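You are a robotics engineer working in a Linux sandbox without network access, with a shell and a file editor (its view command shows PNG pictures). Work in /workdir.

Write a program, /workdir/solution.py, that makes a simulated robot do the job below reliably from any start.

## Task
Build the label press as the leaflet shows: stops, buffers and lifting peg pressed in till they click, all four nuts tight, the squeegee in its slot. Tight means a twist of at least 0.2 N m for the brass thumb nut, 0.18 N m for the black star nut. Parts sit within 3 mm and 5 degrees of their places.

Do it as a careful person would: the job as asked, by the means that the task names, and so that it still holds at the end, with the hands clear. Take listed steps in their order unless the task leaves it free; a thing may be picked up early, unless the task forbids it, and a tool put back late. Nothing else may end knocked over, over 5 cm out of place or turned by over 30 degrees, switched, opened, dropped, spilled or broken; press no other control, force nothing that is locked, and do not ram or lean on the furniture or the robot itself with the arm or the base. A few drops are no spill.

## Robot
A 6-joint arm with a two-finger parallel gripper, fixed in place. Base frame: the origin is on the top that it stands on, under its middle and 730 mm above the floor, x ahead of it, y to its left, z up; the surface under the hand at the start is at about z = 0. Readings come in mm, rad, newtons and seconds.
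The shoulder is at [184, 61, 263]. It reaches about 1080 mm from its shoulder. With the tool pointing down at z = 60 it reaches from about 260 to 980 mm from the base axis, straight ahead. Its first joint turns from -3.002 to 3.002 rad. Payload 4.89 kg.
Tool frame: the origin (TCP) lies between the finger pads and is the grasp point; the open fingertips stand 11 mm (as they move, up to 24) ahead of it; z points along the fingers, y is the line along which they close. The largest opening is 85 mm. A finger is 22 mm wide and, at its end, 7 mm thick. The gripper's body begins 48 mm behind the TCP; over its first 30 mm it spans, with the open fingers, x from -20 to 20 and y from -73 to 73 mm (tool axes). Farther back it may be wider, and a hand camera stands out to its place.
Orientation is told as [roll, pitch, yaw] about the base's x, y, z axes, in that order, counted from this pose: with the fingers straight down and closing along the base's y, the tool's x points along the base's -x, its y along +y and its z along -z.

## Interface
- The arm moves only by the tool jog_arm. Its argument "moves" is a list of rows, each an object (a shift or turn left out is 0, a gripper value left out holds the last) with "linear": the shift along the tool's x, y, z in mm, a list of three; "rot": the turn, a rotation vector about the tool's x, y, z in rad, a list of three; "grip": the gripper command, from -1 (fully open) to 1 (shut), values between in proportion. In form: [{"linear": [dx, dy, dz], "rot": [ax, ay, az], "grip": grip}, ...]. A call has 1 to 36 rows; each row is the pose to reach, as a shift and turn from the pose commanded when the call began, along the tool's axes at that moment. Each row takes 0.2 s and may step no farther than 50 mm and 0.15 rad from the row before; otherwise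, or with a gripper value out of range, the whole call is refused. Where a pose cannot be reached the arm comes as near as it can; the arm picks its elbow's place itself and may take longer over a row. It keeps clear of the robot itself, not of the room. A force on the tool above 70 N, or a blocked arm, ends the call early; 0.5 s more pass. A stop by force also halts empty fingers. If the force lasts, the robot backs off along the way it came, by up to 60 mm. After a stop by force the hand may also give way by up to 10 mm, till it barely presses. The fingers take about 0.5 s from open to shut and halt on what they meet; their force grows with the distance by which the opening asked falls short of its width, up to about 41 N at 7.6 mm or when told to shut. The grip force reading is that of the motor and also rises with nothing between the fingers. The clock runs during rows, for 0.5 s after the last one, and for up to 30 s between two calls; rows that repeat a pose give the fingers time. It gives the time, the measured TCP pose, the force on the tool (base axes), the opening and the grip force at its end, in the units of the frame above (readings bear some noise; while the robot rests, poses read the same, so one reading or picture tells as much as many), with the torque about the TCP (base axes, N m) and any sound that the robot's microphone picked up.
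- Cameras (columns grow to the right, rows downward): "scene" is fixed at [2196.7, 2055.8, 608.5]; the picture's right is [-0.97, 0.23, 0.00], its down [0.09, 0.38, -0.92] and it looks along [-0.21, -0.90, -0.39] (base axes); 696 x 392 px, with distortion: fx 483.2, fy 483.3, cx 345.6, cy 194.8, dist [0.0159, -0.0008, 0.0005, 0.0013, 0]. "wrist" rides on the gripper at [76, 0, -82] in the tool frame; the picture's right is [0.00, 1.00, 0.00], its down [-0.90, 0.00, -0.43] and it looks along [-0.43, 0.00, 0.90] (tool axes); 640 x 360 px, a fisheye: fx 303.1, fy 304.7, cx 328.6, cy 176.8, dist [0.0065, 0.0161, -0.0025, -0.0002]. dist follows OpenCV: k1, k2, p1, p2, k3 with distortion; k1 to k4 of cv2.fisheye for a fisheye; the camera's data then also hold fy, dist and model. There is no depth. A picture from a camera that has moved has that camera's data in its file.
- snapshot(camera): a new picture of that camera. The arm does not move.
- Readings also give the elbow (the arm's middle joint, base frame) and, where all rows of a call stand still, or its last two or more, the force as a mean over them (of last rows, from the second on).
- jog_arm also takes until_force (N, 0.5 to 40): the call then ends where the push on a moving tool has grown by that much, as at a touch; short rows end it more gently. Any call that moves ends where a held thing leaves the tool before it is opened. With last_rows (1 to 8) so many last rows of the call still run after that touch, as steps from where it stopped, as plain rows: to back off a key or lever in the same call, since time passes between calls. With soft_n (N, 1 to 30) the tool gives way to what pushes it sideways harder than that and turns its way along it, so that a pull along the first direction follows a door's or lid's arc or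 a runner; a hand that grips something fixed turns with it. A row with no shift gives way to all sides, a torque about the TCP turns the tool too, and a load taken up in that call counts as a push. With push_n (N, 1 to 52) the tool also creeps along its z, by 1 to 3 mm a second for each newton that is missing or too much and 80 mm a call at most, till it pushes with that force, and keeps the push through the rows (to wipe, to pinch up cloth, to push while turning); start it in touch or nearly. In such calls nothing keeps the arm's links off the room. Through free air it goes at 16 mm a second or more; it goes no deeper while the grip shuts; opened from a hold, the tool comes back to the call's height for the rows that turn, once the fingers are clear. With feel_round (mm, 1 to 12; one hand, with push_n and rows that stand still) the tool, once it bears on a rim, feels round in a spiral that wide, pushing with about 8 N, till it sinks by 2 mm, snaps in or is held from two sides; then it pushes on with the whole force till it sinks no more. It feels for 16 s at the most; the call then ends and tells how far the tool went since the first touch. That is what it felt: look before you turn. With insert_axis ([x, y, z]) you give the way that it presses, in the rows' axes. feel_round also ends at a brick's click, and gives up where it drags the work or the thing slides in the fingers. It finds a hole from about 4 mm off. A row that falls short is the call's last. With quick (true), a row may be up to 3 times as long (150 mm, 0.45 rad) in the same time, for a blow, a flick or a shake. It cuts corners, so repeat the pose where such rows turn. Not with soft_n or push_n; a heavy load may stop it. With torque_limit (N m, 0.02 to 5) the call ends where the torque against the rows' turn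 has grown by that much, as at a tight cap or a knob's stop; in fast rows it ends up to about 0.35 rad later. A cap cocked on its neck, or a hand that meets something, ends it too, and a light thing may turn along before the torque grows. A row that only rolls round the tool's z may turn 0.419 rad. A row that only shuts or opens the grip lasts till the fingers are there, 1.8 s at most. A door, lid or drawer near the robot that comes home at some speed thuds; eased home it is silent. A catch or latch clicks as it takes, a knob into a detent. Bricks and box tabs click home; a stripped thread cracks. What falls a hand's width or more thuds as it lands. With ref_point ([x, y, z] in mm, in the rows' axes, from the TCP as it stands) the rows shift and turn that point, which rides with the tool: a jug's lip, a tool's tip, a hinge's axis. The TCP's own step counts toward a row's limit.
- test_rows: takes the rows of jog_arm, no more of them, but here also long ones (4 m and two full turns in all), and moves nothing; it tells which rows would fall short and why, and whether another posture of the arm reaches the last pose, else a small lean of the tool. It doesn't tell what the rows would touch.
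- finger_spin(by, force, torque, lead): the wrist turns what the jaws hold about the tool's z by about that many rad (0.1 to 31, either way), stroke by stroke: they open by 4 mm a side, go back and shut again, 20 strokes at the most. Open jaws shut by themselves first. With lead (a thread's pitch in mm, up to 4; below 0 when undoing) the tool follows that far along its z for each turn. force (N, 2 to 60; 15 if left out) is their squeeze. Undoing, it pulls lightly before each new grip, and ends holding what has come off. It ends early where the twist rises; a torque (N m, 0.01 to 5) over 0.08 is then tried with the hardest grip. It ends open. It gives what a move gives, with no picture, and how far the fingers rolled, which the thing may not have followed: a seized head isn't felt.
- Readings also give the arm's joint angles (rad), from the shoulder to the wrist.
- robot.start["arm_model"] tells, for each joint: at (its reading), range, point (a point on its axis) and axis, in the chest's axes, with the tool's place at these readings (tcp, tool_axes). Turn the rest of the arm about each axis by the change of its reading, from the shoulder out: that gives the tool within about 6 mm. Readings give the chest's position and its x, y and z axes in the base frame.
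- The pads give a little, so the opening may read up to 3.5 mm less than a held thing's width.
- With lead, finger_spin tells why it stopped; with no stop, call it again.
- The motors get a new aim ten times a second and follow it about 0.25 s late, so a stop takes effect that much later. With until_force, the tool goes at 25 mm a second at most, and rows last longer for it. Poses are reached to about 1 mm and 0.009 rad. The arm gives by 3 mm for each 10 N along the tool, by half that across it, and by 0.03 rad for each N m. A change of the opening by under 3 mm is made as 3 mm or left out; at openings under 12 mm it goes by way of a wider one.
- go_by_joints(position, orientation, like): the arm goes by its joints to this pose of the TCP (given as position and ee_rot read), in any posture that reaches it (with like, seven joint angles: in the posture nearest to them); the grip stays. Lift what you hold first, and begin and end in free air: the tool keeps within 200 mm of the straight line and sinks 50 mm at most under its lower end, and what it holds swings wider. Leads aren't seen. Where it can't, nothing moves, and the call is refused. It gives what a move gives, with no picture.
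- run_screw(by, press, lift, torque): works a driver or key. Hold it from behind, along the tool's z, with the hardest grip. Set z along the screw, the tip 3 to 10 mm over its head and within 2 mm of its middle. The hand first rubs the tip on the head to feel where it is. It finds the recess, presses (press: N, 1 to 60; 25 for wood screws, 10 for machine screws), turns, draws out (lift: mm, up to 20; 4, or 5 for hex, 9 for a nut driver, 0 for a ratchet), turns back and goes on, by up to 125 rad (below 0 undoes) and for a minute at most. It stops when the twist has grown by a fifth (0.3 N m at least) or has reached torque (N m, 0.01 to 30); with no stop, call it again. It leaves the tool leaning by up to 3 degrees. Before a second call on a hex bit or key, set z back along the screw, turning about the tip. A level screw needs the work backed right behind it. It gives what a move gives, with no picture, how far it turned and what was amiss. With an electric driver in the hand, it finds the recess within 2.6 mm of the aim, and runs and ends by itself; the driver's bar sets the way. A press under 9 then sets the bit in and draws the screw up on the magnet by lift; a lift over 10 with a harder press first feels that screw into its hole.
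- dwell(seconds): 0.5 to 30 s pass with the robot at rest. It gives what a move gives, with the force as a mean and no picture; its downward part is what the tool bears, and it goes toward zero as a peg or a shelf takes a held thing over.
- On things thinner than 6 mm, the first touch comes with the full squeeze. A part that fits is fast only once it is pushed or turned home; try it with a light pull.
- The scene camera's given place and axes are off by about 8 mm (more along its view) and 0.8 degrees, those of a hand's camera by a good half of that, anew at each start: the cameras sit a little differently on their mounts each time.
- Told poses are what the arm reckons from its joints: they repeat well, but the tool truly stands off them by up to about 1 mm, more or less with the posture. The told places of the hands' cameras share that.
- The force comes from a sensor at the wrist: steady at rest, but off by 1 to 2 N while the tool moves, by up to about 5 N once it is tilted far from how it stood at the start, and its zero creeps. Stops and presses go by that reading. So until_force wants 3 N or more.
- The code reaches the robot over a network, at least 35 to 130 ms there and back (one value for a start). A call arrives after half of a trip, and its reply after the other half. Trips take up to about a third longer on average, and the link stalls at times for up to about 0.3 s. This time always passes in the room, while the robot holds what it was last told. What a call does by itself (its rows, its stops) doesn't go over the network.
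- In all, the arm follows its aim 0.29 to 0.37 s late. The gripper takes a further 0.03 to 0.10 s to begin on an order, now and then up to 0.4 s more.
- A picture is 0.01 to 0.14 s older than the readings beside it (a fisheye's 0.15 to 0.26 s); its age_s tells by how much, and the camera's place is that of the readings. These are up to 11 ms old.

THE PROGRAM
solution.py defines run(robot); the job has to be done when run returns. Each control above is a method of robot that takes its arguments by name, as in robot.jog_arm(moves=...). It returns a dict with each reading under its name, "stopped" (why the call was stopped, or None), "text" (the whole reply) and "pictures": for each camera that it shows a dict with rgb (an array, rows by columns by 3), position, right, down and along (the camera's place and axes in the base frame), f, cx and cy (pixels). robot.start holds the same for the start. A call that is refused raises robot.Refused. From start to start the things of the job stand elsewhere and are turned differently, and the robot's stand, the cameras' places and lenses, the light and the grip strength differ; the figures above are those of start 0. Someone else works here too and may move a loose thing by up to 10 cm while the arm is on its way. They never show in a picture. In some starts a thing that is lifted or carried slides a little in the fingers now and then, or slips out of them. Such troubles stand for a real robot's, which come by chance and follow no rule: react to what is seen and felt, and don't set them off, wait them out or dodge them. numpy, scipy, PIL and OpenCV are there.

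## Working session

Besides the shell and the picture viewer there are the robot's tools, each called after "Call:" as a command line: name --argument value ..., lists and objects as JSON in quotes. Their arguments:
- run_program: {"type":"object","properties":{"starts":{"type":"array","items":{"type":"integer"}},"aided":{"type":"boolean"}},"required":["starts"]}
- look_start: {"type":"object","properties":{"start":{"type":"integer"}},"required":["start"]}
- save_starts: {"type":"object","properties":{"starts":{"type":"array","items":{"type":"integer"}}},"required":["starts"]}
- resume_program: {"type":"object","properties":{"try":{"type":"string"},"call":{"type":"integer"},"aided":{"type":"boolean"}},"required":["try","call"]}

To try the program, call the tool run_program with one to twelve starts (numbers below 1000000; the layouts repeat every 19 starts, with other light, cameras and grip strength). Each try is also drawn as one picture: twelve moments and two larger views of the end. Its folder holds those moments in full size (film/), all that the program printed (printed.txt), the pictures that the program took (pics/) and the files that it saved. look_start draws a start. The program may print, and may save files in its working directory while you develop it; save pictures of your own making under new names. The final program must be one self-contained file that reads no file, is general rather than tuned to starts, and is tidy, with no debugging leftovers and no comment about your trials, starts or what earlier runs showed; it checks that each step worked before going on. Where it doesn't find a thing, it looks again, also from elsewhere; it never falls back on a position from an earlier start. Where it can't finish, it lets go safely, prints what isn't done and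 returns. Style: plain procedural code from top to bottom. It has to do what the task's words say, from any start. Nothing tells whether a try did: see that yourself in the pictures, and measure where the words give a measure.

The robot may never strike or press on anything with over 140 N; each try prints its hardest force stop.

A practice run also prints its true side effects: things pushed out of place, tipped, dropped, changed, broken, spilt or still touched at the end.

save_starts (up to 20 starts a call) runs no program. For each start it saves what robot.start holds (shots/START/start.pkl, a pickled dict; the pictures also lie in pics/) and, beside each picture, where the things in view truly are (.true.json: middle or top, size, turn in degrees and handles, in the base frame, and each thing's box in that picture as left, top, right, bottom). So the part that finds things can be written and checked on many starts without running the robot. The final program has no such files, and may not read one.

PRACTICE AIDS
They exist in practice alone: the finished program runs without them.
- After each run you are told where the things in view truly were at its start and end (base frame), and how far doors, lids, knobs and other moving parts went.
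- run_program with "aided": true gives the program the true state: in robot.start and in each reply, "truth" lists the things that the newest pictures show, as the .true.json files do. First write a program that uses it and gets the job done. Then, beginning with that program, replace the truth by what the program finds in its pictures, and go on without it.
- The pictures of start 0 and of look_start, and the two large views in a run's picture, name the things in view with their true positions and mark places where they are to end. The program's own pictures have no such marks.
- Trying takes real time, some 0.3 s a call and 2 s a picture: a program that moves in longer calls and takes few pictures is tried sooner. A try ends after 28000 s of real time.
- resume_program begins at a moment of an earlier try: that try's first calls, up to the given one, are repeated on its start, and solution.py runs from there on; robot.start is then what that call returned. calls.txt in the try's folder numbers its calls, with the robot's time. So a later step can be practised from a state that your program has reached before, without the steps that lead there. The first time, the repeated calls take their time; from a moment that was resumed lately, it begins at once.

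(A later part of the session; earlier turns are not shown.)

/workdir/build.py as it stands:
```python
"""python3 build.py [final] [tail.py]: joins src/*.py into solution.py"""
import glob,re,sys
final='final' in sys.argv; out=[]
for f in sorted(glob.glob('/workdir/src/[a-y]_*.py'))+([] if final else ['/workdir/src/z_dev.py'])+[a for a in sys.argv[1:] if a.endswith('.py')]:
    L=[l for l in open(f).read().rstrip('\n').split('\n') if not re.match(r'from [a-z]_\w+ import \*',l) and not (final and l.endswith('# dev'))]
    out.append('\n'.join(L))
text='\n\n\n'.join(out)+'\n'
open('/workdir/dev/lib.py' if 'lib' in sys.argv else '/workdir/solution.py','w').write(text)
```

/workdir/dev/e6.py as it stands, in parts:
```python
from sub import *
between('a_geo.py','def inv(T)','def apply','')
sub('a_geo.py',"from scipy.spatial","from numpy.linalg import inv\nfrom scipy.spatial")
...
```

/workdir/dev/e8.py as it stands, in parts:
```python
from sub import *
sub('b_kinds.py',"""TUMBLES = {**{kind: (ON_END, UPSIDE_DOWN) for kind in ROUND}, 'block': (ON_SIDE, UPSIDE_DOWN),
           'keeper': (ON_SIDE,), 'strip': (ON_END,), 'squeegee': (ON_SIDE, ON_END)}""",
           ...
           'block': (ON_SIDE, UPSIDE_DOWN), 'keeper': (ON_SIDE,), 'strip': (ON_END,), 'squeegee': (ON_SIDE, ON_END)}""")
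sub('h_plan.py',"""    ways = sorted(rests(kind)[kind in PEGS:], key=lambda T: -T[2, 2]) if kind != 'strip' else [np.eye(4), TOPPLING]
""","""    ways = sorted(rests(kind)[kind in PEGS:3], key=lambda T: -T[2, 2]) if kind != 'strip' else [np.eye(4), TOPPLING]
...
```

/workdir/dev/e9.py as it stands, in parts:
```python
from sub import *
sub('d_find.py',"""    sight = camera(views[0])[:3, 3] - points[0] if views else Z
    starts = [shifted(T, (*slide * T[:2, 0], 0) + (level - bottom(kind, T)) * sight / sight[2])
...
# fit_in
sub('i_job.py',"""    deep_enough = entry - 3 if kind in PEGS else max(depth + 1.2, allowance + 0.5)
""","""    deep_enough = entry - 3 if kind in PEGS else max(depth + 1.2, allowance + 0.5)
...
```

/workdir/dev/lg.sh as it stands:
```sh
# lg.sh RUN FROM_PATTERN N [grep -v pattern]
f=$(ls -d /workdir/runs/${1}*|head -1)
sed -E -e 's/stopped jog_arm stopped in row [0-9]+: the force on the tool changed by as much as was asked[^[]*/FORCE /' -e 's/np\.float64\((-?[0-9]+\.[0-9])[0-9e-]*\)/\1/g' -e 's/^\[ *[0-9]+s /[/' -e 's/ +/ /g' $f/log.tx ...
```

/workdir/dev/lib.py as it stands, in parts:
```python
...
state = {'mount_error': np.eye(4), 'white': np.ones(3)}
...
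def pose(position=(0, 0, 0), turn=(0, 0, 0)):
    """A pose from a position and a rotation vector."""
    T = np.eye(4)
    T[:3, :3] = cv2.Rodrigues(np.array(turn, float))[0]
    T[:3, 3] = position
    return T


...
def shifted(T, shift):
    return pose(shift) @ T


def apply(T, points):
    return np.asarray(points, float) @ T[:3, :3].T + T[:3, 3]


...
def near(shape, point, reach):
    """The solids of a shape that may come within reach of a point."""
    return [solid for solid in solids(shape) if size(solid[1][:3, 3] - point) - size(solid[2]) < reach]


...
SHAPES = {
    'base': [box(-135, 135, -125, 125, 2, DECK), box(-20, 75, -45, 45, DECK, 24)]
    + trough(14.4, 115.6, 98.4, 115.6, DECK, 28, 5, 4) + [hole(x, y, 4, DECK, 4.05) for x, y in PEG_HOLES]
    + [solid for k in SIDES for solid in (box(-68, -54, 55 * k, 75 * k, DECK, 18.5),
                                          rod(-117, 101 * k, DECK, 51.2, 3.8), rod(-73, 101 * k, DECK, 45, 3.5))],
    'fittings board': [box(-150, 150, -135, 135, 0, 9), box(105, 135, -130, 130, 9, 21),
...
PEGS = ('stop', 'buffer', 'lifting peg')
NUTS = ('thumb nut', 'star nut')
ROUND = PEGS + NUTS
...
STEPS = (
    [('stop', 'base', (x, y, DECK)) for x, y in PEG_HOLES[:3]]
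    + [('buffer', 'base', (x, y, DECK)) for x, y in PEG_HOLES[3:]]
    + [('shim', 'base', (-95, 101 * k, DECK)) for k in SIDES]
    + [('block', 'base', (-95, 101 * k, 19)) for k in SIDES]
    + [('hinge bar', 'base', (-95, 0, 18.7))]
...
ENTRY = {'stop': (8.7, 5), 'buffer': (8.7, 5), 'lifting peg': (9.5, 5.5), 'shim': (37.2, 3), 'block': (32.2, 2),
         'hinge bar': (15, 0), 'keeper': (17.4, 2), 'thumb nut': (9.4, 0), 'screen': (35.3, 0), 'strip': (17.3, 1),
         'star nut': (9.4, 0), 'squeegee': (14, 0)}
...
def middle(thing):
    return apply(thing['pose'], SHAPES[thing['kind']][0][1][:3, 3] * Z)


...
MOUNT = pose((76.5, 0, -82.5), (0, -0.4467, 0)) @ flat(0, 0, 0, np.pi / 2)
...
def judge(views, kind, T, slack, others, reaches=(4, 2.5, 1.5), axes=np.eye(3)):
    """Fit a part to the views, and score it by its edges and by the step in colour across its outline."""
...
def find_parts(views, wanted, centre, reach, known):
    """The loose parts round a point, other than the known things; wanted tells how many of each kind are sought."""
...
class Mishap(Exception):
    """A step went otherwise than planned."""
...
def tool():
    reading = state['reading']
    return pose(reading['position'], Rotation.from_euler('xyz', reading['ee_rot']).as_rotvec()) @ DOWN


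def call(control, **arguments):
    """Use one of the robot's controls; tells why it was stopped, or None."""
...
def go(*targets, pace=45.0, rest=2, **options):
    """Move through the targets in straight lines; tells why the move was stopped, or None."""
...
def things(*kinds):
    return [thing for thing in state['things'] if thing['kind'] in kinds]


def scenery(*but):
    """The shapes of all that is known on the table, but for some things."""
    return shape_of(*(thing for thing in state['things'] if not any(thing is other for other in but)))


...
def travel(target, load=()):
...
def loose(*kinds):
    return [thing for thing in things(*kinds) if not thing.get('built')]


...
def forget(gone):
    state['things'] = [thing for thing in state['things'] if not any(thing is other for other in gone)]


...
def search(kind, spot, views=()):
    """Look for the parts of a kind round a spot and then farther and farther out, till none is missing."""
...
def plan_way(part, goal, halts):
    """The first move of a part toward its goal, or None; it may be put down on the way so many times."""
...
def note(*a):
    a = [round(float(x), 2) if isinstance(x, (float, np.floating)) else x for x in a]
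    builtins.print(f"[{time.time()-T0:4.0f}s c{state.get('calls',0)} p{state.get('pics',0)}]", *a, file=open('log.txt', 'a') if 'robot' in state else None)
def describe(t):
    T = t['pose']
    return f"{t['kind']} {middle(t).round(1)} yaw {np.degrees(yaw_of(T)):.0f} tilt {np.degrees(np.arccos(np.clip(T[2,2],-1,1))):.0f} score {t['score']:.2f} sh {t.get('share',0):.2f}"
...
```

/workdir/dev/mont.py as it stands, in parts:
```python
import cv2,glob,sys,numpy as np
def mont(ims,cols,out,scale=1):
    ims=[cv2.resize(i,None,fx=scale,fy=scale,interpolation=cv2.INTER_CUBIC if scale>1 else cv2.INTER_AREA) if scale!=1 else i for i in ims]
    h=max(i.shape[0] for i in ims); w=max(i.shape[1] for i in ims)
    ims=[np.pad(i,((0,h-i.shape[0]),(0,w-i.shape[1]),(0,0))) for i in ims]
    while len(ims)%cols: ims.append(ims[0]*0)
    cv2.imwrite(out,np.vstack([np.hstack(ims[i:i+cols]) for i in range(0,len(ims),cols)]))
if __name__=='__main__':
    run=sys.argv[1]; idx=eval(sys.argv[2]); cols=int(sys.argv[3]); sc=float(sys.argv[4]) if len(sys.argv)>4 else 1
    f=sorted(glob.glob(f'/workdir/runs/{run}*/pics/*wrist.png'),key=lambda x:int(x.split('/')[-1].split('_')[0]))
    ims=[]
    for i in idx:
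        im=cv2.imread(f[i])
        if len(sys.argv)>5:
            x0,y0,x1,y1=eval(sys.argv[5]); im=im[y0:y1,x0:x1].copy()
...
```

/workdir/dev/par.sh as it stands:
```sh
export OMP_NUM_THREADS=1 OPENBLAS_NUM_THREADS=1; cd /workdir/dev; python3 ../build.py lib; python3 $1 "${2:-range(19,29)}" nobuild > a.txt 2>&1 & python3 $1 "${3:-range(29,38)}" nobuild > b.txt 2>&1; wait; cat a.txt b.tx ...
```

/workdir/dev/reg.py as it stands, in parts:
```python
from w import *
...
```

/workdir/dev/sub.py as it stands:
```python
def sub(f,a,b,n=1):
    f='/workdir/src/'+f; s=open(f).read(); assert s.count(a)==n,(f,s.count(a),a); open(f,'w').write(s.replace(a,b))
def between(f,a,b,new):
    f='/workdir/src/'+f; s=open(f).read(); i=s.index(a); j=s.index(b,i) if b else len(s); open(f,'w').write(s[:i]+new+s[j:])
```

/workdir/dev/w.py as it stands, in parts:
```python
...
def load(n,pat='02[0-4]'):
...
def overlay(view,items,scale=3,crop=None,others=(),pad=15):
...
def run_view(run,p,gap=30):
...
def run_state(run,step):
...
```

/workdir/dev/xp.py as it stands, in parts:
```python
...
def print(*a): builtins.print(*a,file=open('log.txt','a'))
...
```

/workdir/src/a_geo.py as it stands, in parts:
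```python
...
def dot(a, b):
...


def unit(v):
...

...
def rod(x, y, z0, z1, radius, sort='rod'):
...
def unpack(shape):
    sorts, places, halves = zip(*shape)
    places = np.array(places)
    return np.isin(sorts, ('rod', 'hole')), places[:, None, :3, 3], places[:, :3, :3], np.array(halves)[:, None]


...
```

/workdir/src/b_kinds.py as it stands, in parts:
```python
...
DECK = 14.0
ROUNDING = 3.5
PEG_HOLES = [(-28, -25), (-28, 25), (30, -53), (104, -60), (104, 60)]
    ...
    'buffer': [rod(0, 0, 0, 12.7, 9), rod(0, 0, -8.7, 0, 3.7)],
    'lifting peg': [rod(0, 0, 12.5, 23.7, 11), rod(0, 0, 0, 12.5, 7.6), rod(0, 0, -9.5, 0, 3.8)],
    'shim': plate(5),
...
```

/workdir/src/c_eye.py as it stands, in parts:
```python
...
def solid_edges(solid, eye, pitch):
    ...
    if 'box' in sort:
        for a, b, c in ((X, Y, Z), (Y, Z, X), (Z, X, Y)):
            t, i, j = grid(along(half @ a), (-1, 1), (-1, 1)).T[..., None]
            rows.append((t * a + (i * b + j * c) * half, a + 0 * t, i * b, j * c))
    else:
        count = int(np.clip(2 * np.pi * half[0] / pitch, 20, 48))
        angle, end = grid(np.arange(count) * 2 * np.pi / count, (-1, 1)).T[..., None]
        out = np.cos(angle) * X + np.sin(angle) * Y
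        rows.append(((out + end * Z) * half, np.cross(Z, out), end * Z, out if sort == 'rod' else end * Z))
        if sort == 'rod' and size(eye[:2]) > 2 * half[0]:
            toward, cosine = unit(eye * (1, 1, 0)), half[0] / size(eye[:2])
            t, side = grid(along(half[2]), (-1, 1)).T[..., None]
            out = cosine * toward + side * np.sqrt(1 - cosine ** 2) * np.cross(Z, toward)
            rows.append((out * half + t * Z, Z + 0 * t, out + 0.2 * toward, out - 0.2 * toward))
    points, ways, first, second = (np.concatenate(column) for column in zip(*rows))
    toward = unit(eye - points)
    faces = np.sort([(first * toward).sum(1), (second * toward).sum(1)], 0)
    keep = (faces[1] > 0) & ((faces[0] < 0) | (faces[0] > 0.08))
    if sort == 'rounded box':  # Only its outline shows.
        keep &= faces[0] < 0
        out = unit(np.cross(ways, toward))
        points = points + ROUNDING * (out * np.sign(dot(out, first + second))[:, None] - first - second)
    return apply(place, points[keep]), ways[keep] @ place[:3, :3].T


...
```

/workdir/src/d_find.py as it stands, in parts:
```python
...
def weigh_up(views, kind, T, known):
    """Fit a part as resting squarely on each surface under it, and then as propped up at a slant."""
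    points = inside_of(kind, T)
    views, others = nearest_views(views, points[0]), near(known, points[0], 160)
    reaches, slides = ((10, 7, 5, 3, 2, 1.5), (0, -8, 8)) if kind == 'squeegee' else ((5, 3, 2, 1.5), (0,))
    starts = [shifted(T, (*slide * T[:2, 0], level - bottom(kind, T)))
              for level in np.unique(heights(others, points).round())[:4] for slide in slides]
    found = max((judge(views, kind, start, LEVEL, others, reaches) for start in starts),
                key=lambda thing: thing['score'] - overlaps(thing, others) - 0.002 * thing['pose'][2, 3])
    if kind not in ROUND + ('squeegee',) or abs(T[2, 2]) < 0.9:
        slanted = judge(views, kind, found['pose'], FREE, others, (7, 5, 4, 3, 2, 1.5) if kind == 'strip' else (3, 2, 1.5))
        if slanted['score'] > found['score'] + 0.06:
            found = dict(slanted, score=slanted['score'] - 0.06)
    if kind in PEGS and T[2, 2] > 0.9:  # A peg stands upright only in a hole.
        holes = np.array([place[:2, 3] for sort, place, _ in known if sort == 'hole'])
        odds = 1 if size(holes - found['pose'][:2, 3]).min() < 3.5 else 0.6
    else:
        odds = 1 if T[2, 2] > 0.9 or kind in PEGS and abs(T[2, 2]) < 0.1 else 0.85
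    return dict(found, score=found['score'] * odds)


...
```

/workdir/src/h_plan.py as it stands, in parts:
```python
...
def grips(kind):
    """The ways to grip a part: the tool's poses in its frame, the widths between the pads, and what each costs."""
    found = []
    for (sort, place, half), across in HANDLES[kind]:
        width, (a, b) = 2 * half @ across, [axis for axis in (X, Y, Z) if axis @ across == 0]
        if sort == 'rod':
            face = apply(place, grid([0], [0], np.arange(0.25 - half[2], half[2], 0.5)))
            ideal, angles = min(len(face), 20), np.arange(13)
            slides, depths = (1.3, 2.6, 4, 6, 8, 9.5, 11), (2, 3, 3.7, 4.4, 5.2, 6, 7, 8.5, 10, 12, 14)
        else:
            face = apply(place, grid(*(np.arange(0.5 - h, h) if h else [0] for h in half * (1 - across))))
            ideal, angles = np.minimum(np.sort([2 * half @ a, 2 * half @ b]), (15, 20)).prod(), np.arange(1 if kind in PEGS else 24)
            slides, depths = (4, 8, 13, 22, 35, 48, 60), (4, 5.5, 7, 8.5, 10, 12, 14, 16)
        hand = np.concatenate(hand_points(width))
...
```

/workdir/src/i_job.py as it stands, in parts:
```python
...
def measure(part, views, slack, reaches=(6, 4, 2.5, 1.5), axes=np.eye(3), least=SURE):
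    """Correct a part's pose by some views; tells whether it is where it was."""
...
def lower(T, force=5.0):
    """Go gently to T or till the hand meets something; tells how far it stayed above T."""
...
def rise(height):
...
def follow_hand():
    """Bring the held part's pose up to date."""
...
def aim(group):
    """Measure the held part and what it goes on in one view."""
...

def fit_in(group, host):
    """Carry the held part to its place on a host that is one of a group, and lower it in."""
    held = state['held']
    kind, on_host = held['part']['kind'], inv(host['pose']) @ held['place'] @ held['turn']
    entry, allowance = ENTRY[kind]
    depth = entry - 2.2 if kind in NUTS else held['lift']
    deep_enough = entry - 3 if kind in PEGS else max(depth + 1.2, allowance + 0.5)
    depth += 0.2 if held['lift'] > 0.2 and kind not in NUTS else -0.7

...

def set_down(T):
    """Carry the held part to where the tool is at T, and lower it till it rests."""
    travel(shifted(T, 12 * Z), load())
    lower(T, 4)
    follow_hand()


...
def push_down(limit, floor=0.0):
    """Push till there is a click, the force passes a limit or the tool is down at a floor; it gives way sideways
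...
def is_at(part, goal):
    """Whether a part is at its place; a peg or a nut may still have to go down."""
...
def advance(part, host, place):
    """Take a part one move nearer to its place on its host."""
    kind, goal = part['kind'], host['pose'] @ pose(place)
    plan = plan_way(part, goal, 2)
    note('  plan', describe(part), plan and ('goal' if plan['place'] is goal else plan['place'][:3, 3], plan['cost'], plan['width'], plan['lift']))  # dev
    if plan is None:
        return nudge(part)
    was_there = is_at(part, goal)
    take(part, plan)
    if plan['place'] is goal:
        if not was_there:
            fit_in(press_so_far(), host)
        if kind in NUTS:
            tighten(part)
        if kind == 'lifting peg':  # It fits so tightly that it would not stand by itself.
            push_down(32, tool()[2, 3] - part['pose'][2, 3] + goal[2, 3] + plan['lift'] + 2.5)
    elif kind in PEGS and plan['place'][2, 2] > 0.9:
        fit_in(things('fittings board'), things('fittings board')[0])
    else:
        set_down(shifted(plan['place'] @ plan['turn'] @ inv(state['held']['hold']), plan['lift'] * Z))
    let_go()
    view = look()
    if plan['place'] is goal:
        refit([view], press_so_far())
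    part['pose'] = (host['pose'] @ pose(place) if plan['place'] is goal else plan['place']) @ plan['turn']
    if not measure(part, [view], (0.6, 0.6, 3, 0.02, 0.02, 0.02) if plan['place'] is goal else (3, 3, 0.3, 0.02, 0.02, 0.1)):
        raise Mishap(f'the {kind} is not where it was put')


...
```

View /workdir/dev/v.png

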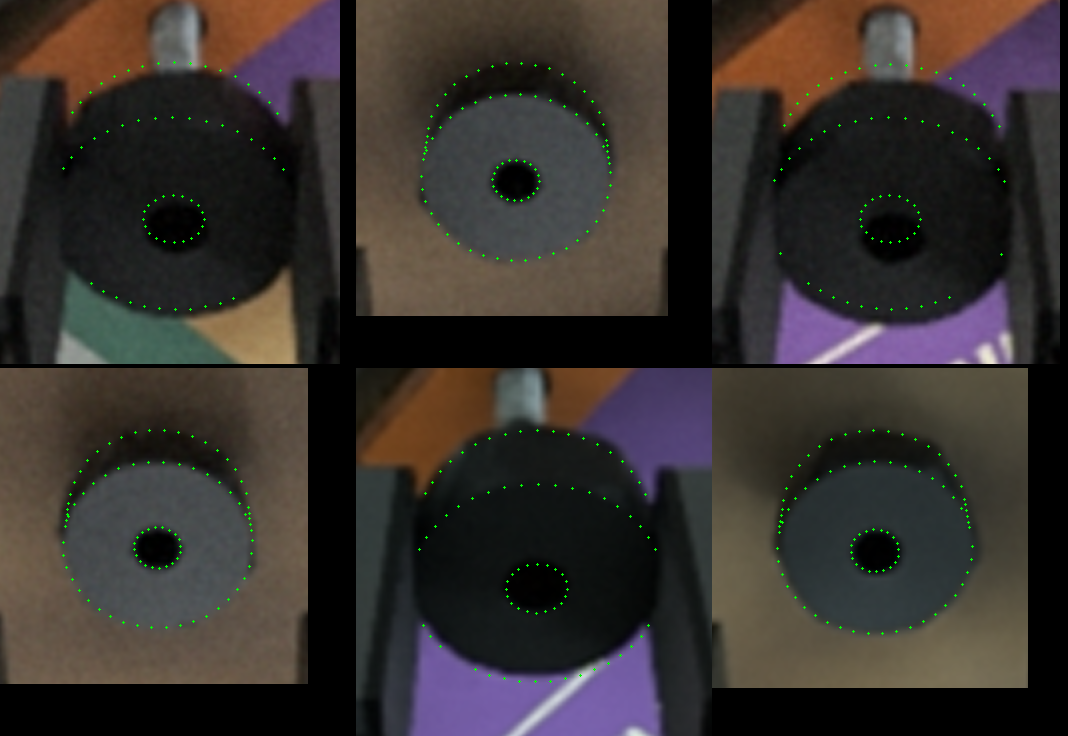

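```bash
cd /workdir; for r in 032_start58 032_start59 032_start61 032_start62 032_start63 033_start67 033_start69 033_start70; do echo == $r; bash dev/lg.sh $r "STEP 18" 80 "FORCE \|refit\|pick short\|stopped\|gap" | awk '/STEP 19/{exit} {print}' | sed -E 's/^\[c[0-9]+ p[0-9]+\] //' | awk '/^press/{p=p" "$4 $5; if($0~/True/)p=p"*"; next} {if(p!="")print "press" p; p=""; print} END{if(p!="")print "press" p}' | tail -n +3 | cut -c1-150; done; echo == 66;  bash dev/lg.sh 033_start66 "c563" 40 "FORCE \|refit\|pick short\|stopped\|gap" | awk '/STEP 19/{exit} {print}'
```

```text
== 032_start58
measure lifting peg [-1.7 -0.88 0.02] [ 0.27 0.04 38.38] 0.61 0.64 0.91
measure lifting peg [ 0.25 0.65 -0.01] [-0.49 0.1 -0. ] 0.29 0.35 0.69
fit_in 0 (0, 0) left 9.34 depth -0.0 [-0.7, -0.7, 0.9] [-0.05, -0.13, -0.18]
felt [ 0.55 -2.09 4.74] [-0.2, -1.3, 2.0]
press 0.][ 5.1][ -0.510.4] 13.8][ 0.216.9] 0.13.6]*
measure lifting peg [-0.2 -0.32 -0.74] [ 7.74 -2.89 -0.01] 0.79 0.81 0.95
== 032_start59
measure lifting peg [ 0.06 0.37 -0.01] [4.21 4.48 0. ] 0.65 0.68 0.93
measure lifting peg [-0.16 -0.26 0. ] [ 0.48 0.27 -0. ] 0.37 0.43 0.75
fit_in 0 (0, 0) left 5.22 depth -0.0 [-0.4, 0.4, 0.6] [-0.06, -0.13, 0.0]
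press 0.][ 1.5][ 5.7][ 10.] 7.2][*
measure lifting peg [ 0.1 -0.01 -0.55] [-0.12 0.59 -0. ] 0.72 0.73 0.95
== 032_start61
measure lifting peg [-0.13 0.42 -0. ] [ 0.36 -0.19 -0. ] 0.58 0.6 0.94
measure lifting peg [-0.36 0.49 -0.01] [-0.84 -0.83 0. ] 0.33 0.35 0.9
fit_in 0 (0, 0) left 4.14 depth -0.0 [-0.3, -1.1, -0.6] [-0.05, -0.03, 0.03]
press 0.][ 1.9][ -0.54.7] 8.6][ 12.5][ 15.3][ 10.1][*
measure lifting peg [-0.12 -0.25 -1.66] [ 6.86 -0.13 -0.01] 0.65 0.68 0.9
== 032_start62
measure lifting peg [-0.09 0.31 -0. ] [0.85 3.04 0. ] 0.67 0.69 0.93
measure lifting peg [-0.51 0.64 -0.02] [-1.72 -0.91 -0. ] 0.44 0.49 0.81
fit_in 0 (0, 0) left 9.57 depth -0.0 [0.4, 0.6, 1.3] [-0.09, 0.07, 0.03]
felt [-0.7 1.08 4.27] [1.6, 0.2, 0.9]
press 0.][ 4.4][ 8.3][ 10.9][ 6.7][*
measure lifting peg [ 0.09 0.04 -2.27] [ 1.29 5.67 -0.02] 0.79 0.84 0.89
== 032_start63
measure lifting peg [-0.55 -0.08 -0.01] [ 2.91 0.32 -0. ] 0.73 0.75 0.95
measure lifting peg [-0.27 0.07 -0. ] [0.64 0.51 0. ] 0.42 0.48 0.77
fit_in 0 (0, 0) left 8.44 depth -0.0 [0.1, 0.8, 0.2] [-0.1, 0.08, 0.0]
felt [-1.56 -1.05 3.84] [1.7, 0.4, 0.3]
press 0.][ 4.5][ 8.5][ 12.1][ 8.2][*
measure lifting peg [-0.17 -0.03 -2.2 ] [-0.62 -3.61 -0.01] 0.67 0.71 0.88
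== 033_start67
measure lifting peg [ 0.09 0.09 -0.01] [-0.06 2.41 0. ] 0.67 0.69 0.94
measure lifting peg [-0.49 0.78 -0.02] [-2.81 -1.77 -0.03] 0.43 0.48 0.82
fit_in 0 (0, 0) left 5.98 depth -0.7 [-0.1, -0.9, 1.8] [0.02, 0.04, 0.02]
press 0.][ 2.8][ 4.] 5.7][ 9.5][
measure lifting peg [-0.66 -0.34 -0.77] [ 5.96 -16. -0. ] 0.52 0.57 0.82
press 0.][ 3.] -0.57.1] -1.9.5] -1.211.7] -1.16.8]*
== 033_start69
measure lifting peg [ 0.1 -0.53 -0. ] [ 0.16 -0.05 6.06] 0.69 0.74 0.87
measure lifting peg [-0.71 -0.03 -0.28] [0.21 0.41 0. ] 0.57 0.63 0.81
fit_in 0 (0, 0) left 6.69 depth -0.7 [-0.5, 0.5, 1.1] [0.12, 0.05, -0.05]
felt [ 0.14 -2.46 4.49] [0.3, 0.8, 2.2]
press 0.][ 3.8][ 8.1][ 11.7][ 14.8][ 0.711.5]*
measure lifting peg [ 0.08 -0.12 0.39] [2.7 8.5 0.07] 0.48 0.52 0.85
== 033_start70
measure lifting peg [-0.02 -0.11 -0.01] [-0.65 3.78 0. ] 0.63 0.65 0.94
measure lifting peg [-0.22 0.37 -0. ] [0.52 0.65 0. ] 0.41 0.46 0.8
fit_in 0 (0, 0) left 6.28 depth -0.7 [-0.2, 0.1, -0.2] [-0.03, 0.02, 0.03]
press 0.][ 3.6][ 7.2][ 8.8][ 12.7][ -0.77.5]*
measure lifting peg [-0. -0.07 -1.62] [2.17 0.64 0.01] 0.7 0.75 0.87
== 66
[c563 p100] measure lifting peg [ 0.72 -0.42 -0.02] [ 1.97 1.63 -0.04] 0.78 0.81 0.93
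[c570 p101] measure lifting peg [ 0.51 0.89 -0.01] [-0.9 0.22 -0. ] 0.54 0.59 0.83
[c572 p101] fit_in 0 (0, 0) left 5.95 depth -0.7 [-0.1, 0.2, 2.4] [-0.06, -0.04, -0.01]
[c572 p101] press [0. 0. 0.] [ 496.4 -440.2 84.9] False
[c573 p101] press [2. 0.4 3.1] [ 496.2 -440.2 85. ] False
[c574 p101] press [-0.9 0. 6.3] [ 496.5 -439.7 84.2] False
[c575 p101] press [-1.4 2.2 9.2] [ 496.6 -440.2 83.4] False
[c576 p101] press [ 0.2 1.1 12.1] [ 496.3 -439.8 82. ] False
[c577 p101] press [ 0.3 1.4 14. ] [ 496.3 -439.8 81.7] False
[c578 p101] press [-2.6 2.9 18.1] [ 496.4 -439.8 81.2] False
[c582 p102] measure lifting peg [ 0.13 -0.38 2.92] [ 8.73 -1.22 -0.02] 0.64 0.67 0.91
[c585 p102] press [0. 0. 0.] [ 496.9 -439.3 98.1] False
[c586 p102] press [0.5 1.2 3.5] [ 496.4 -439.3 98.1] False
[c587 p102] press [-0.7 2.1 8. ] [ 496.7 -439.5 98. ] False
[c588 p102] press [-1.1 2.2 12.4] [ 497.2 -439.1 97.9] False
[c589 p102] press [-0.4 2.7 17.4] [ 497. -439.1 97.6] False
[c590 p102] press [-0.5 3.4 20.8] [ 497. -439.3 97. ] False
[c591 p102] press [-0.2 2.1 23.2] [ 497.2 -438.9 96.7] False
[c592 p102] press [-0.4 -0.2 19.5] [ 497.2 -438.7 92.6] True
```

```bash
cd /workdir; cat > dev/q16.py <<'E'
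from w import *
run='033_start65'; run_state(run,18); kind,hk,place=STEPS[18]
host=things(hk)[0]; goal=host['pose']@pose(place); ims=[]
forget(loose(kind))
for ps in ([98],[101,102],[103,104,105,106]):
  V=[run_view(run,p,29) for p in ps]
  for dz in (0,3,6):
    s=judge(V,kind,shifted(goal,dz*Z),(0.6, 0.6, 3, 0.02, 0.02, 0.02),near(scenery(),goal[:3,3],160),(6,4,2.5,1.5))
    print(ps,dz,(s['pose']-goal)[:3,3],s['score'],s['share'])
  ims.append(overlay(V[0],[(SHAPES[kind],shifted(goal,5*Z))],4,1))
  if len(ps)>1:
    f=find_parts(V,{kind:1},goal[:2,3],(56,56),state['things'])
    for s in sorted(state['all'],key=lambda a:-a['score'])[:4]: print('   ',describe(s))
mont(ims,3,'/workdir/dev/v.png')
E
cd dev; python3 q16.py
```

```text
[98] 0 [1.26 0.62 2.12] 0.3532196098412501 0.41842195988817504
[98] 3 [1.17 0.76 2.61] 0.37639046810969135 0.4456146399254499
[98] 6 [0.8  0.82 3.4 ] 0.34483606922481 0.4561463992545012
[101, 102] 0 [-0.23  0.46 -0.65] 0.1903957580311735 0.3426979866811988
[101, 102] 3 [-0.16  0.01  3.39] 0.20076350937524168 0.36886214320263566
[101, 102] 6 [-0.06  0.63  7.38] 0.2138584423935159 0.32479645644715194
    lifting peg [ 496.6 -435.8   62.1] yaw 0 tilt 0 score 0.47 sh 0.55
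    lifting peg [ 507.2 -448.6   19.6] yaw -0 tilt 180 score 0.16 sh 0.46
    lifting peg [ 490.3 -433.    55. ] yaw 177 tilt 90 score 0.16 sh 0.33
    lifting peg [ 496.5 -431.6   59.9] yaw 87 tilt 63 score 0.13 sh 0.24
[103, 104, 105, 106] 0 [-0.23  0.68  0.46] 0.32739729399217016 0.4111871206568734
[103, 104, 105, 106] 3 [0.55 1.54 3.81] 0.448729731064867 0.48785981920633326
[103, 104, 105, 106] 6 [0.61 1.57 4.12] 0.4074539353214169 0.44033731219044026
    lifting peg [ 493.3 -437.6   49.6] yaw 0 tilt 180 score 0.16 sh 0.29
    lifting peg [ 492.2 -430.9   55. ] yaw -66 tilt 90 score 0.14 sh 0.25
    lifting peg [ 495.7 -433.5   62.1] yaw -0 tilt 0 score 0.13 sh 0.27
    lifting peg [ 497.1 -434.9   61.8] yaw 28 tilt 60 score 0.13 sh 0.31
```

View /workdir/dev/v.png

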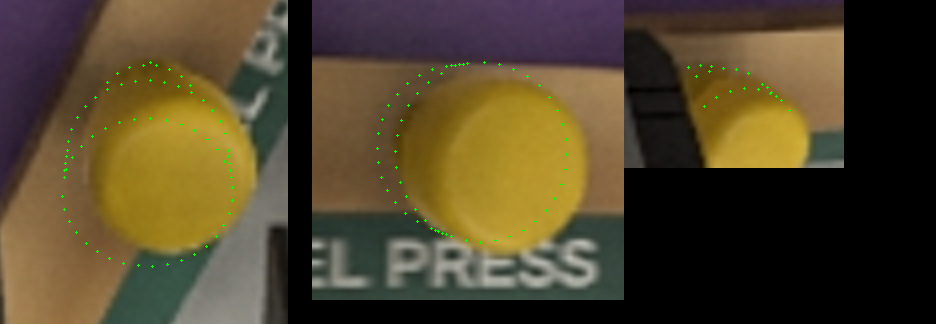

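```bash
cd /workdir; cat > dev/q17.py <<'E'
from w import *
import re
data=[]
for d in sorted(glob.glob('/workdir/runs/03[23]_*')):
    run=d.split('/')[-1]; L=open(d+'/log.txt').read().split('\n')
    if not glob.glob(f'{d}/state_18.pkl'): continue
    i=[k for k,l in enumerate(L) if 'STEP 18 ' in l][0]
    j=[k for k in range(i,len(L)) if 'fit_in 0' in L[k]][0]
    if sum('plan' in l for l in L[i:j])>1: continue
    p=int(re.search(r' p(\d+)\]',L[j]).group(1))
    run_state(run,18); kind,hk,place=STEPS[18]; state['reading']={'position':[450,-300,200],'ee_rot':[0,0,0]}
    part=loose(kind)[0]; plan=plan_way(part,things(hk)[0]['pose']@pose(place),0)
    if plan is None: continue
    v=run_view(run,p,22); v0=run_view(run,p-1,29)
    data.append((run,state['mount_error'],state['white'],v0,part['pose'],near(scenery(part),middle(part),160),v,v['tool']@inv(plan['grip'])))
pickle.dump(data,open('peg.pkl','wb'))
ims=[]
for run,me,wh,v0,T0,oth,v,T in data[:3]:
    state['mount_error']=me
    ims+=[overlay(v0,[(SHAPES[kind],T0)],4,1,oth),overlay(v,[(SHAPES[kind],T)],4,1)]
mont(ims,3,'/workdir/dev/v.png'); print(len(data))
E
cd dev; python3 q17.py
```

```text
10
```

View /workdir/dev/v.png

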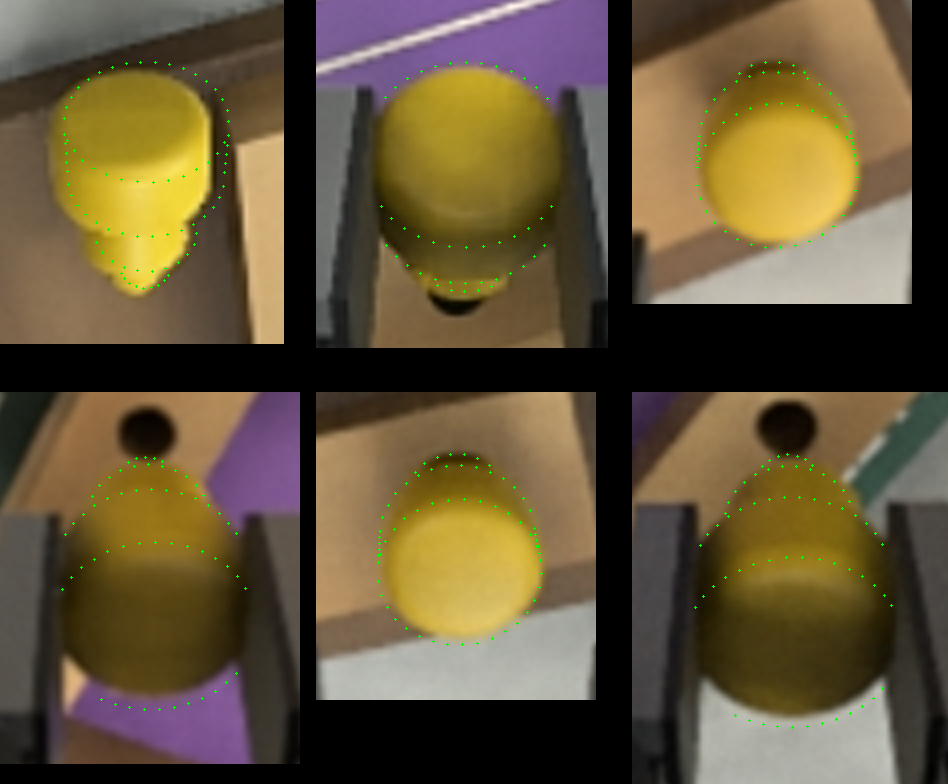

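```bash
cd /workdir; cat > dev/e10.py <<'E'
from sub import *
sub('a_geo.py',"return np.isin(sorts, ('rod', 'hole')), places","return np.array(['box' not in sort for sort in sorts]), places")
sub('c_eye.py',"end * Z, out if sort == 'rod' else end * Z))\n        if sort == 'rod' and size","end * Z, out if 'rod' in sort else end * Z))\n        if 'rod' in sort and size")
sub('c_eye.py',"""    if sort == 'rounded box':  # Only its outline shows.
        keep &= faces[0] < 0
        out = unit(np.cross(ways, toward))
        points = points + ROUNDING * (out * np.sign(dot(out, first + second))[:, None] - first - second)
""","""    if sort in ROUNDING:  # Only its outline shows.
        keep &= faces[0] < 0
        out = unit(np.cross(ways, toward))
        out *= np.sign(dot(out, first + second))[:, None]
        points = points + ROUNDING[sort] * (dot(first, second) < 0.5)[:, None] * (out - first - second)
""")
sub('b_kinds.py',"ROUNDING = 3.5","ROUNDING = {'rounded box': 3.5, 'rounded rod': 2.5}")
sub('b_kinds.py',"[rod(0, 0, 12.5, 23.7, 11), ","[rod(0, 0, 12.5, 23.7, 11, 'rounded rod'), ")
sub('h_plan.py',"if sort == 'rod':","if 'rod' in sort:")
E
cd dev; python3 e10.py; cat > q18.py <<'E'
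from w import *
data=pickle.load(open('peg.pkl','rb')); kind='lifting peg'
for r,z0,z1,R,rb in eval(sys.argv[1]):
    ROUNDING['rounded rod']=r; SHAPES[kind][0]=rod(0,0,z0,z1,R,'rounded rod' if r else 'rod'); SHAPES[kind][1]=rod(0,0,0,z0,rb)
    rows=[]
    for run,me,wh,v0,T0,oth,v,T in data[1:]:
        state['mount_error'],state['white']=me,wh
        a=judge([v0],kind,T0,(3, 3, 0.3, 0.02, 0.02, 0.08),oth,(6,4,2.5,1.5)); axes=v['tool'][:3,:3]
        b=judge([v],kind,T,(1,1,0.15,0.006,0.01,0.006),(),(4,2.5,1.5),axes)
        rows.append([a['share'],(v0['tool'][:3,:3].T@(a['pose']-T0)[:3,3])[0],b['share'],(axes.T@(b['pose']-T)[:3,3])[0]])
    print((r,z0,z1,R,rb),np.mean(rows,0),np.std(rows,0))
E
python3 q18.py "[(0,12.5,23.7,11,7.6),(1.5,12.5,23.7,11,7.6),(2.5,12.5,23.7,11,7.6),(3.5,12.5,23.7,11,7.6),(2,12,23.7,11,7.6),(2,12,24,11,8),(2,11.5,23.7,11,7.6),(2.5,11.5,23.7,11,7.6),(2,12,23.2,11,7.6),(2,12,23.7,11,7.3)]"
```

```text
(0, 12.5, 23.7, 11, 7.6) [0.7  0.09 0.45 0.24] [0.04 0.24 0.08 0.28]
(1.5, 12.5, 23.7, 11, 7.6) [ 0.89  0.21  0.69 -0.02] [0.08 0.26 0.06 0.54]
(2.5, 12.5, 23.7, 11, 7.6) [ 0.79 -0.02  0.6  -0.42] [0.06 0.26 0.06 0.5 ]
(3.5, 12.5, 23.7, 11, 7.6) [ 0.66 -0.55  0.47 -0.65] [0.07 0.22 0.1  0.41]
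(2, 12, 23.7, 11, 7.6) [ 0.89  0.14  0.71 -0.22] [0.07 0.26 0.08 0.52]
(2, 12, 24, 11, 8) [ 0.82  0.16  0.57 -0.02] [0.07 0.27 0.06 0.48]
(2, 11.5, 23.7, 11, 7.6) [ 0.91  0.12  0.74 -0.28] [0.07 0.26 0.07 0.49]
(2.5, 11.5, 23.7, 11, 7.6) [ 0.88  0.05  0.72 -0.35] [0.09 0.26 0.11 0.47]
(2, 12, 23.2, 11, 7.6) [ 0.84  0.04  0.64 -0.39] [0.09 0.25 0.12 0.42]
(2, 12, 23.7, 11, 7.3) [ 0.89  0.31  0.69 -0.1 ] [0.08 0.27 0.09 0.45]
```

```bash
cd /workdir; cat > dev/q19.py <<'E'
from w import *
import re
data=[]
for d in sorted(glob.glob('/workdir/runs/03[23]_*')):
  run=d.split('/')[-1]; L=open(d+'/log.txt').read().split('\n')
  for step in range(5):
    if not glob.glob(f'{d}/state_{step+1}.pkl'): continue
    i=[k for k,l in enumerate(L) if f'STEP {step} ' in l][0]
    j=[k for k in range(i,len(L)) if 'fit_in 0' in L[k]][0]
    if sum('plan' in l for l in L[i:j])>1 or 'goal' not in L[i+1]: continue
    p=int(re.search(r' p(\d+)\]',L[j]).group(1))
    run_state(run,step); kind,hk,place=STEPS[step]; state['reading']={'position':[450,-300,200],'ee_rot':[0,0,0]}
    part=[t for t in loose(kind) if describe(t) in L[i+1]][0]; plan=plan_way(part,things(hk)[0]['pose']@pose(place),0)
    if plan is None: continue
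    v=run_view(run,p,plan['width']); v0=run_view(run,p-1,plan['width']+7)
    data.append((kind,run,state['mount_error'],state['white'],v0,part['pose'],near(scenery(part),middle(part),160),v,v['tool']@inv(plan['grip'])))
pickle.dump(data,open('peg2.pkl','wb'))
ims=[]
for K in ('stop','buffer'):
  for kind,run,me,wh,v0,T0,oth,v,T in [x for x in data if x[0]==K][:3]:
    state['mount_error']=me
    ims+=[overlay(v0,[(SHAPES[kind],T0)],4,1,oth),overlay(v,[(SHAPES[kind],T)],4,1)]
mont(ims,4,'/workdir/dev/v.png'); print(len(data))
E
cd dev; python3 - <<'E'
from sub import *
sub('b_kinds.py',"'rounded rod': 2.5}","'rounded rod': 2.0}")
sub('b_kinds.py',"[rod(0, 0, 12.5, 23.7, 11, 'rounded rod'), rod(0, 0, 0, 12.5, 7.6)","[rod(0, 0, 11.7, 23.7, 11, 'rounded rod'), rod(0, 0, 0, 11.7, 7.5)")
E
python3 q19.py
```

```text
27
```

View /workdir/dev/v.png

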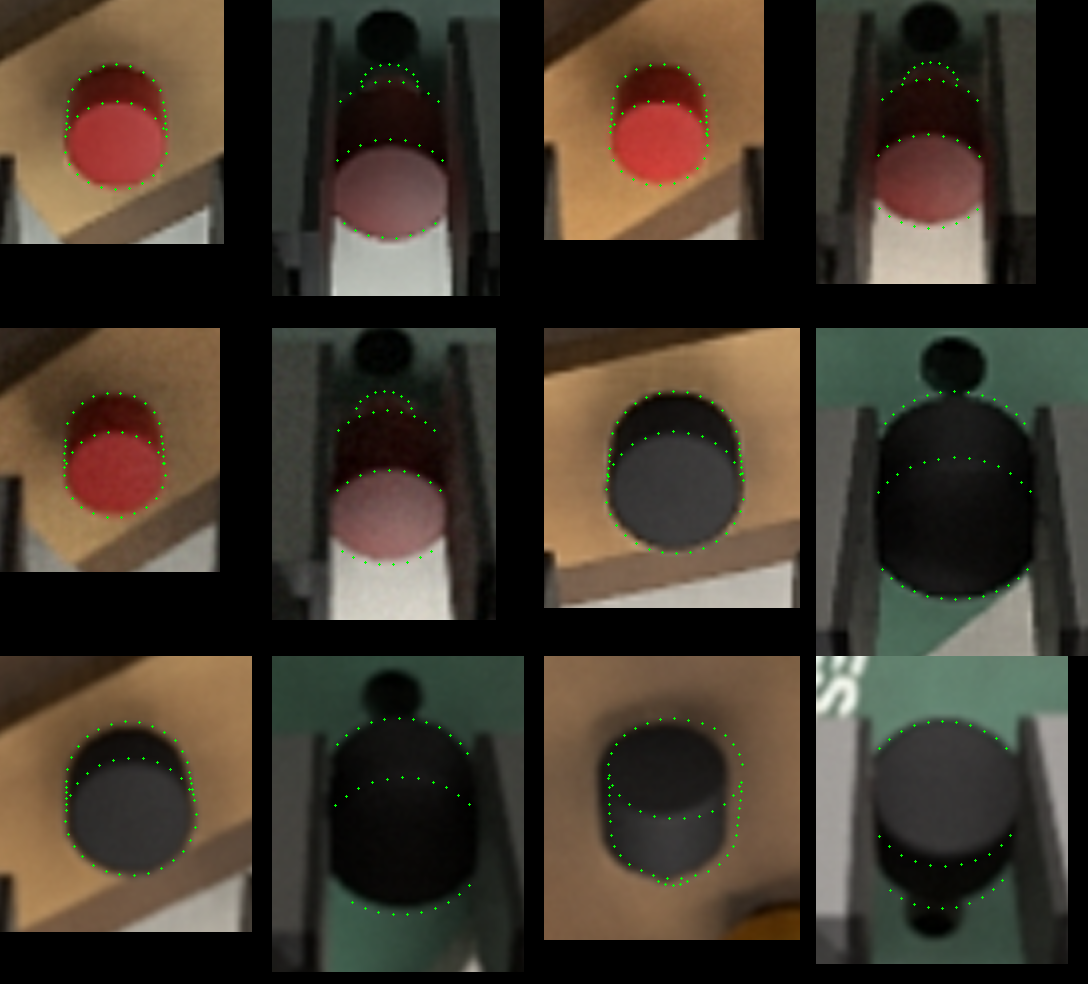

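```bash
cd /workdir; cat > dev/e11.py <<'E'
from sub import *
between('i_job.py',"def fit_in(","def set_down(",'''def correct_depth(error):
    """Take it that the held part is higher than was thought, on the line along which the camera saw it."""
    held = state['held']
    sight = unit(middle(held['part']) - apply(tool(), MOUNT[:3, 3]))
    held['hold'] = inv(tool()) @ shifted(held['part']['pose'], error * sight / min(sight[2], -0.5))


def fit_in(group, host):
    """Carry the held part to its place on a host that is one of a group, and lower it in."""
    held = state['held']
    kind, on_host = held['part']['kind'], inv(host['pose']) @ held['place'] @ held['turn']
    entry, allowance = ENTRY[kind]
    depth = entry - 2.2 if kind in NUTS else held['lift']
    deep_enough = entry - 3 if kind in PEGS else max(depth + 1.2, allowance + 0.5)
    depth += 0.2 if held['lift'] > 0.2 and kind not in NUTS else -0.7

    def over(height, aside=(0, 0)):
        return shifted(host['pose'] @ on_host @ inv(held['hold']), (*aside, height))

    def left():
        return tool()[2, 3] - over(0)[2, 3]

    def sink(aside, height):
        go(over(entry + 2, aside), pace=6, until_force=10)
        lower(over(height, aside))
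        follow_hand()

    travel(over(entry + 14), load())
    if kind in NUTS:  # A nut goes only a little way onto its stud, so the stud's tip is felt first.
        aim(group)
        sink(3 * tool()[:2, 1], entry - 5)
        note('   stud felt', left() - entry, state['reading']['contact_force'])  # dev
        if abs(entry + 0.5 - left()) > 0.7:
            correct_depth(entry + 0.5 - left())
        rise(14)
    rings = [radius * np.array([np.cos(a), np.sin(a)]) for radius, count in ((1, 6), (2, 10)) for a in np.arange(count) * 2 * np.pi / count]
    for attempt, aside in enumerate([(0, 0)] * 2 + rings):
        if attempt < 2:
            aim(group)
        sink(aside, depth)
        note('   fit_in', attempt, aside, 'left', left(), 'depth', depth, state['reading']['contact_force'], state['reading']['moment'])  # dev
        if kind in PEGS and deep_enough < left() < entry + 1 and attempt < 2:
            call('jog_arm', moves=[{}] * 2, push_n=8, feel_round=3, insert_axis=(-tool()[2, :3]).tolist())
            note('   felt', tool()[:3, 3] - over(0)[:3, 3], state['reading']['contact_force'])  # dev
        if host['kind'] == 'screen' and left() < entry - 1.5:  # The lifting peg fits too tightly to slide in.
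            push_down(32, over(depth + 0.5 if depth > 0 else -4)[2, 3])
        follow_hand()
        if left() < deep_enough:
            return
        if left() > entry + 8:
            raise Mishap(f'something is in the way of the {kind}')
        if left() > entry + 1:
            correct_depth(entry - left())
        rise(max(entry - left(), 0) + (2 if attempt else 14))
    raise Mishap(f'the {kind} does not go in')


''')
sub('i_job.py',"""        if kind == 'lifting peg':  # It fits so tightly that it would not stand by itself.
            push_down(32, tool()[2, 3] - part['pose'][2, 3] + goal[2, 3] + plan['lift'] + 2.5)
""","")
sub('i_job.py',"""    if not measure(part, [view], (0.6, 0.6, 3, 0.02, 0.02, 0.02) if plan['place'] is goal else (3, 3, 0.3, 0.02, 0.02, 0.1)):
""","""    if not (measure(part, [view], (0.6, 0.6, 3, 0.02, 0.02, 0.02) if plan['place'] is goal else (3, 3, 0.3, 0.02, 0.02, 0.1))
            or kind in PEGS and measure(part, [view], (0.6, 0.6, 4, 0.1, 0.1, 0.02), (12, 8, 5, 3, 2, 1.5), least=0.5)):
""")
sub('d_find.py',"    if kind not in ROUND + ('squeegee',) or abs(T[2, 2]) < 0.9:\n","    if kind not in ROUND + ('squeegee',) or abs(T[2, 2]) < 0.9 or kind in PEGS and T[2, 2] > 0.9:\n")
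sub('d_find.py',"found['pose'][:2, 3]).min() < 3.5 else","found['pose'][:2, 3]).min() < 4.5 else")
E
cd dev; python3 e11.py; python3 - <<'E'
from w import *
run='033_start65'; run_state(run,18); kind,hk,place=STEPS[18]
host=things(hk)[0]; goal=host['pose']@pose(place); ims=[]
forget(loose(kind))
for ps in ([98],[101,102],[103,104,105,106]):
  V=[run_view(run,p,29) for p in ps]
  for sl,re in (((0.6, 0.6, 3, 0.02, 0.02, 0.02),(6,4,2.5,1.5)),((0.6, 0.6, 4, 0.1, 0.1, 0.02), (12, 8, 5, 3, 2, 1.5))):
    s=judge(V,kind,goal,sl,near(scenery(),goal[:3,3],160),re)
    print(ps,(s['pose']-goal)[:3,3],describe(s),is_at(s,goal))
  if len(ps)>1:
    f=find_parts(V,{kind:1},goal[:2,3],(56,56),state['things'])
    for s in sorted(state['all'],key=lambda a:-a['score'])[:2]: print('   ',describe(s))
E
cd ..; bash dev/par.sh reg.py | cut -c1-260
```

```text
[98] [1.61 0.81 2.36] lifting peg [ 496.7 -436.4   64.3] yaw -0 tilt 2 score 0.27 sh 0.30 True
[98] [0.14 0.21 3.39] lifting peg [ 496.9 -435.7   65.1] yaw -1 tilt 9 score 0.76 sh 0.79 False
[101, 102] [-0.27  0.1  -0.64] lifting peg [ 494.2 -437.4   61.3] yaw -0 tilt 0 score 0.18 sh 0.33 True
[101, 102] [0.1  0.45 5.51] lifting peg [ 496.1 -434.4   67.2] yaw -1 tilt 10 score 0.88 sh 0.91 False
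    lifting peg [ 496.5 -435.4   64.7] yaw 0 tilt 2 score 0.54 sh 0.66
    lifting peg [ 491.  -434.4   55. ] yaw -173 tilt 90 score 0.18 sh 0.30
[103, 104, 105, 106] [0.57 1.56 4.29] lifting peg [ 495.4 -435.5   66.2] yaw -0 tilt 2 score 0.42 sh 0.46 True
[103, 104, 105, 106] [0.09 0.52 5.32] lifting peg [ 496.  -434.8   67.1] yaw -1 tilt 9 score 0.74 sh 0.77 False
    lifting peg [ 496.1 -434.8   67.1] yaw -0 tilt 8 score 0.73 sh 0.83
    lifting peg [ 498.8 -436.6   55. ] yaw 2 tilt 90 score 0.16 sh 0.26
19 | 20 | 20 | 33 | low | [(0.53, 'hinge bar'), (0.58, 'buffer')] | 1.6 3 REF squeegee [ 354.8 -530.1   45.6] yaw 3 tilt 3 score 0.46 sh 0.78 GOT squeegee [ 354.6 -531.2   46.8] yaw 3 tilt 0 score 0.64 sh 0.82
20 | 20 | 20 | 35 | low | [(0.44, 'hinge bar'), (0.5, 'squeegee')]
21 | 20 | 20 | 29 | low | [(0.46, 'hinge bar'), (0.53, 'squeegee')]
22 | 20 | 20 | 29 | low | [(0.43, 'squeegee'), (0.5, 'hinge bar')]
23 | 20 | 20 | 30 | low | [(0.44, 'hinge bar'), (0.56, 'squeegee')]
24 | 20 | 20 | 27 | low | [(0.32, 'squeegee'), (0.49, 'hinge bar')] | 17.0 4 REF squeegee [ 358.6 -669.9   44.3] yaw -1 tilt 4 score 0.38 sh 0.62 GOT squeegee [ 362.2 -667.8   60.8] yaw -0 tilt 0 score 0.32 sh 0.51
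25 | 19 | 20 | 28 | low | [(0.45, 'hinge bar'), (0.46, 'squeegee')]
26 | 20 | 20 | 31 | low | [(0.45, 'hinge bar'), (0.45, 'squeegee')] | 4.3 0 REF squeegee [ 368.  -622.3   60.8] yaw -3 tilt 0 score 0.34 sh 0.53 GOT squeegee [ 363.7 -622.1   60.8] yaw -2 tilt 0 score 0.45 sh 0.63
27 | 20 | 20 | 31 | low | [(0.49, 'hinge bar'), (0.67, 'stop')]
28 | 20 | 20 | 29 | low | [(0.43, 'hinge bar'), (0.61, 'squeegee')]
29 | 20 | 20 | 31 | low | [(0.51, 'hinge bar'), (0.6, 'buffer')]
30 | 20 | 20 | 29 | low | [(0.53, 'strip'), (0.54, 'hinge bar')] | 5.2 25 REF strip [ 622.5 -624.    17. ] yaw 13 tilt 24 score 0.79 sh 0.93 GOT strip [ 623.5 -625.3   12.1] yaw 10 tilt 5 score 0.53 sh 0.66
31 | 20 | 20 | 30 | low | [(0.54, 'hinge bar'), (0.6, 'block')] | 9.5 0 REF squeegee [ 388.4 -654.7   37.8] yaw -0 tilt 0 score 0.47 sh 0.68 GOT squeegee [ 391.2 -653.8   46.8] yaw -1 tilt 0 score 0.72 sh 0.89
32 | 20 | 20 | 28 | low | [(0.53, 'hinge bar'), (0.67, 'buffer')]
33 | 20 | 20 | 27 | low | [(0.51, 'hinge bar'), (0.56, 'stop')]
34 | 20 | 20 | 29 | low | [(0.51, 'hinge bar'), (0.66, 'squeegee')]
35 | 20 | 20 | 27 | low | [(0.54, 'hinge bar'), (0.55, 'squeegee')] | 6.7 3 REF squeegee [ 364.2 -633.7   40.4] yaw -0 tilt 3 score 0.38 sh 0.64 GOT squeegee [ 362.3 -633.2   46.7] yaw 0 tilt 0 score 0.55 sh 0.67
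36 | 20 | 20 | 29 | low | [(0.52, 'hinge bar'), (0.6, 'block')]
37 | 20 | 20 | 30 | low | [(0.48, 'hinge bar'), (0.52, 'squeegee')] | 2.7 5 REF squeegee [ 371.3 -555.5   44.1] yaw -3 tilt 5 score 0.42 sh 0.69 GOT squeegee [ 371.6 -556.    46.7] yaw -2 tilt 0 score 0.52 sh 0.63
```

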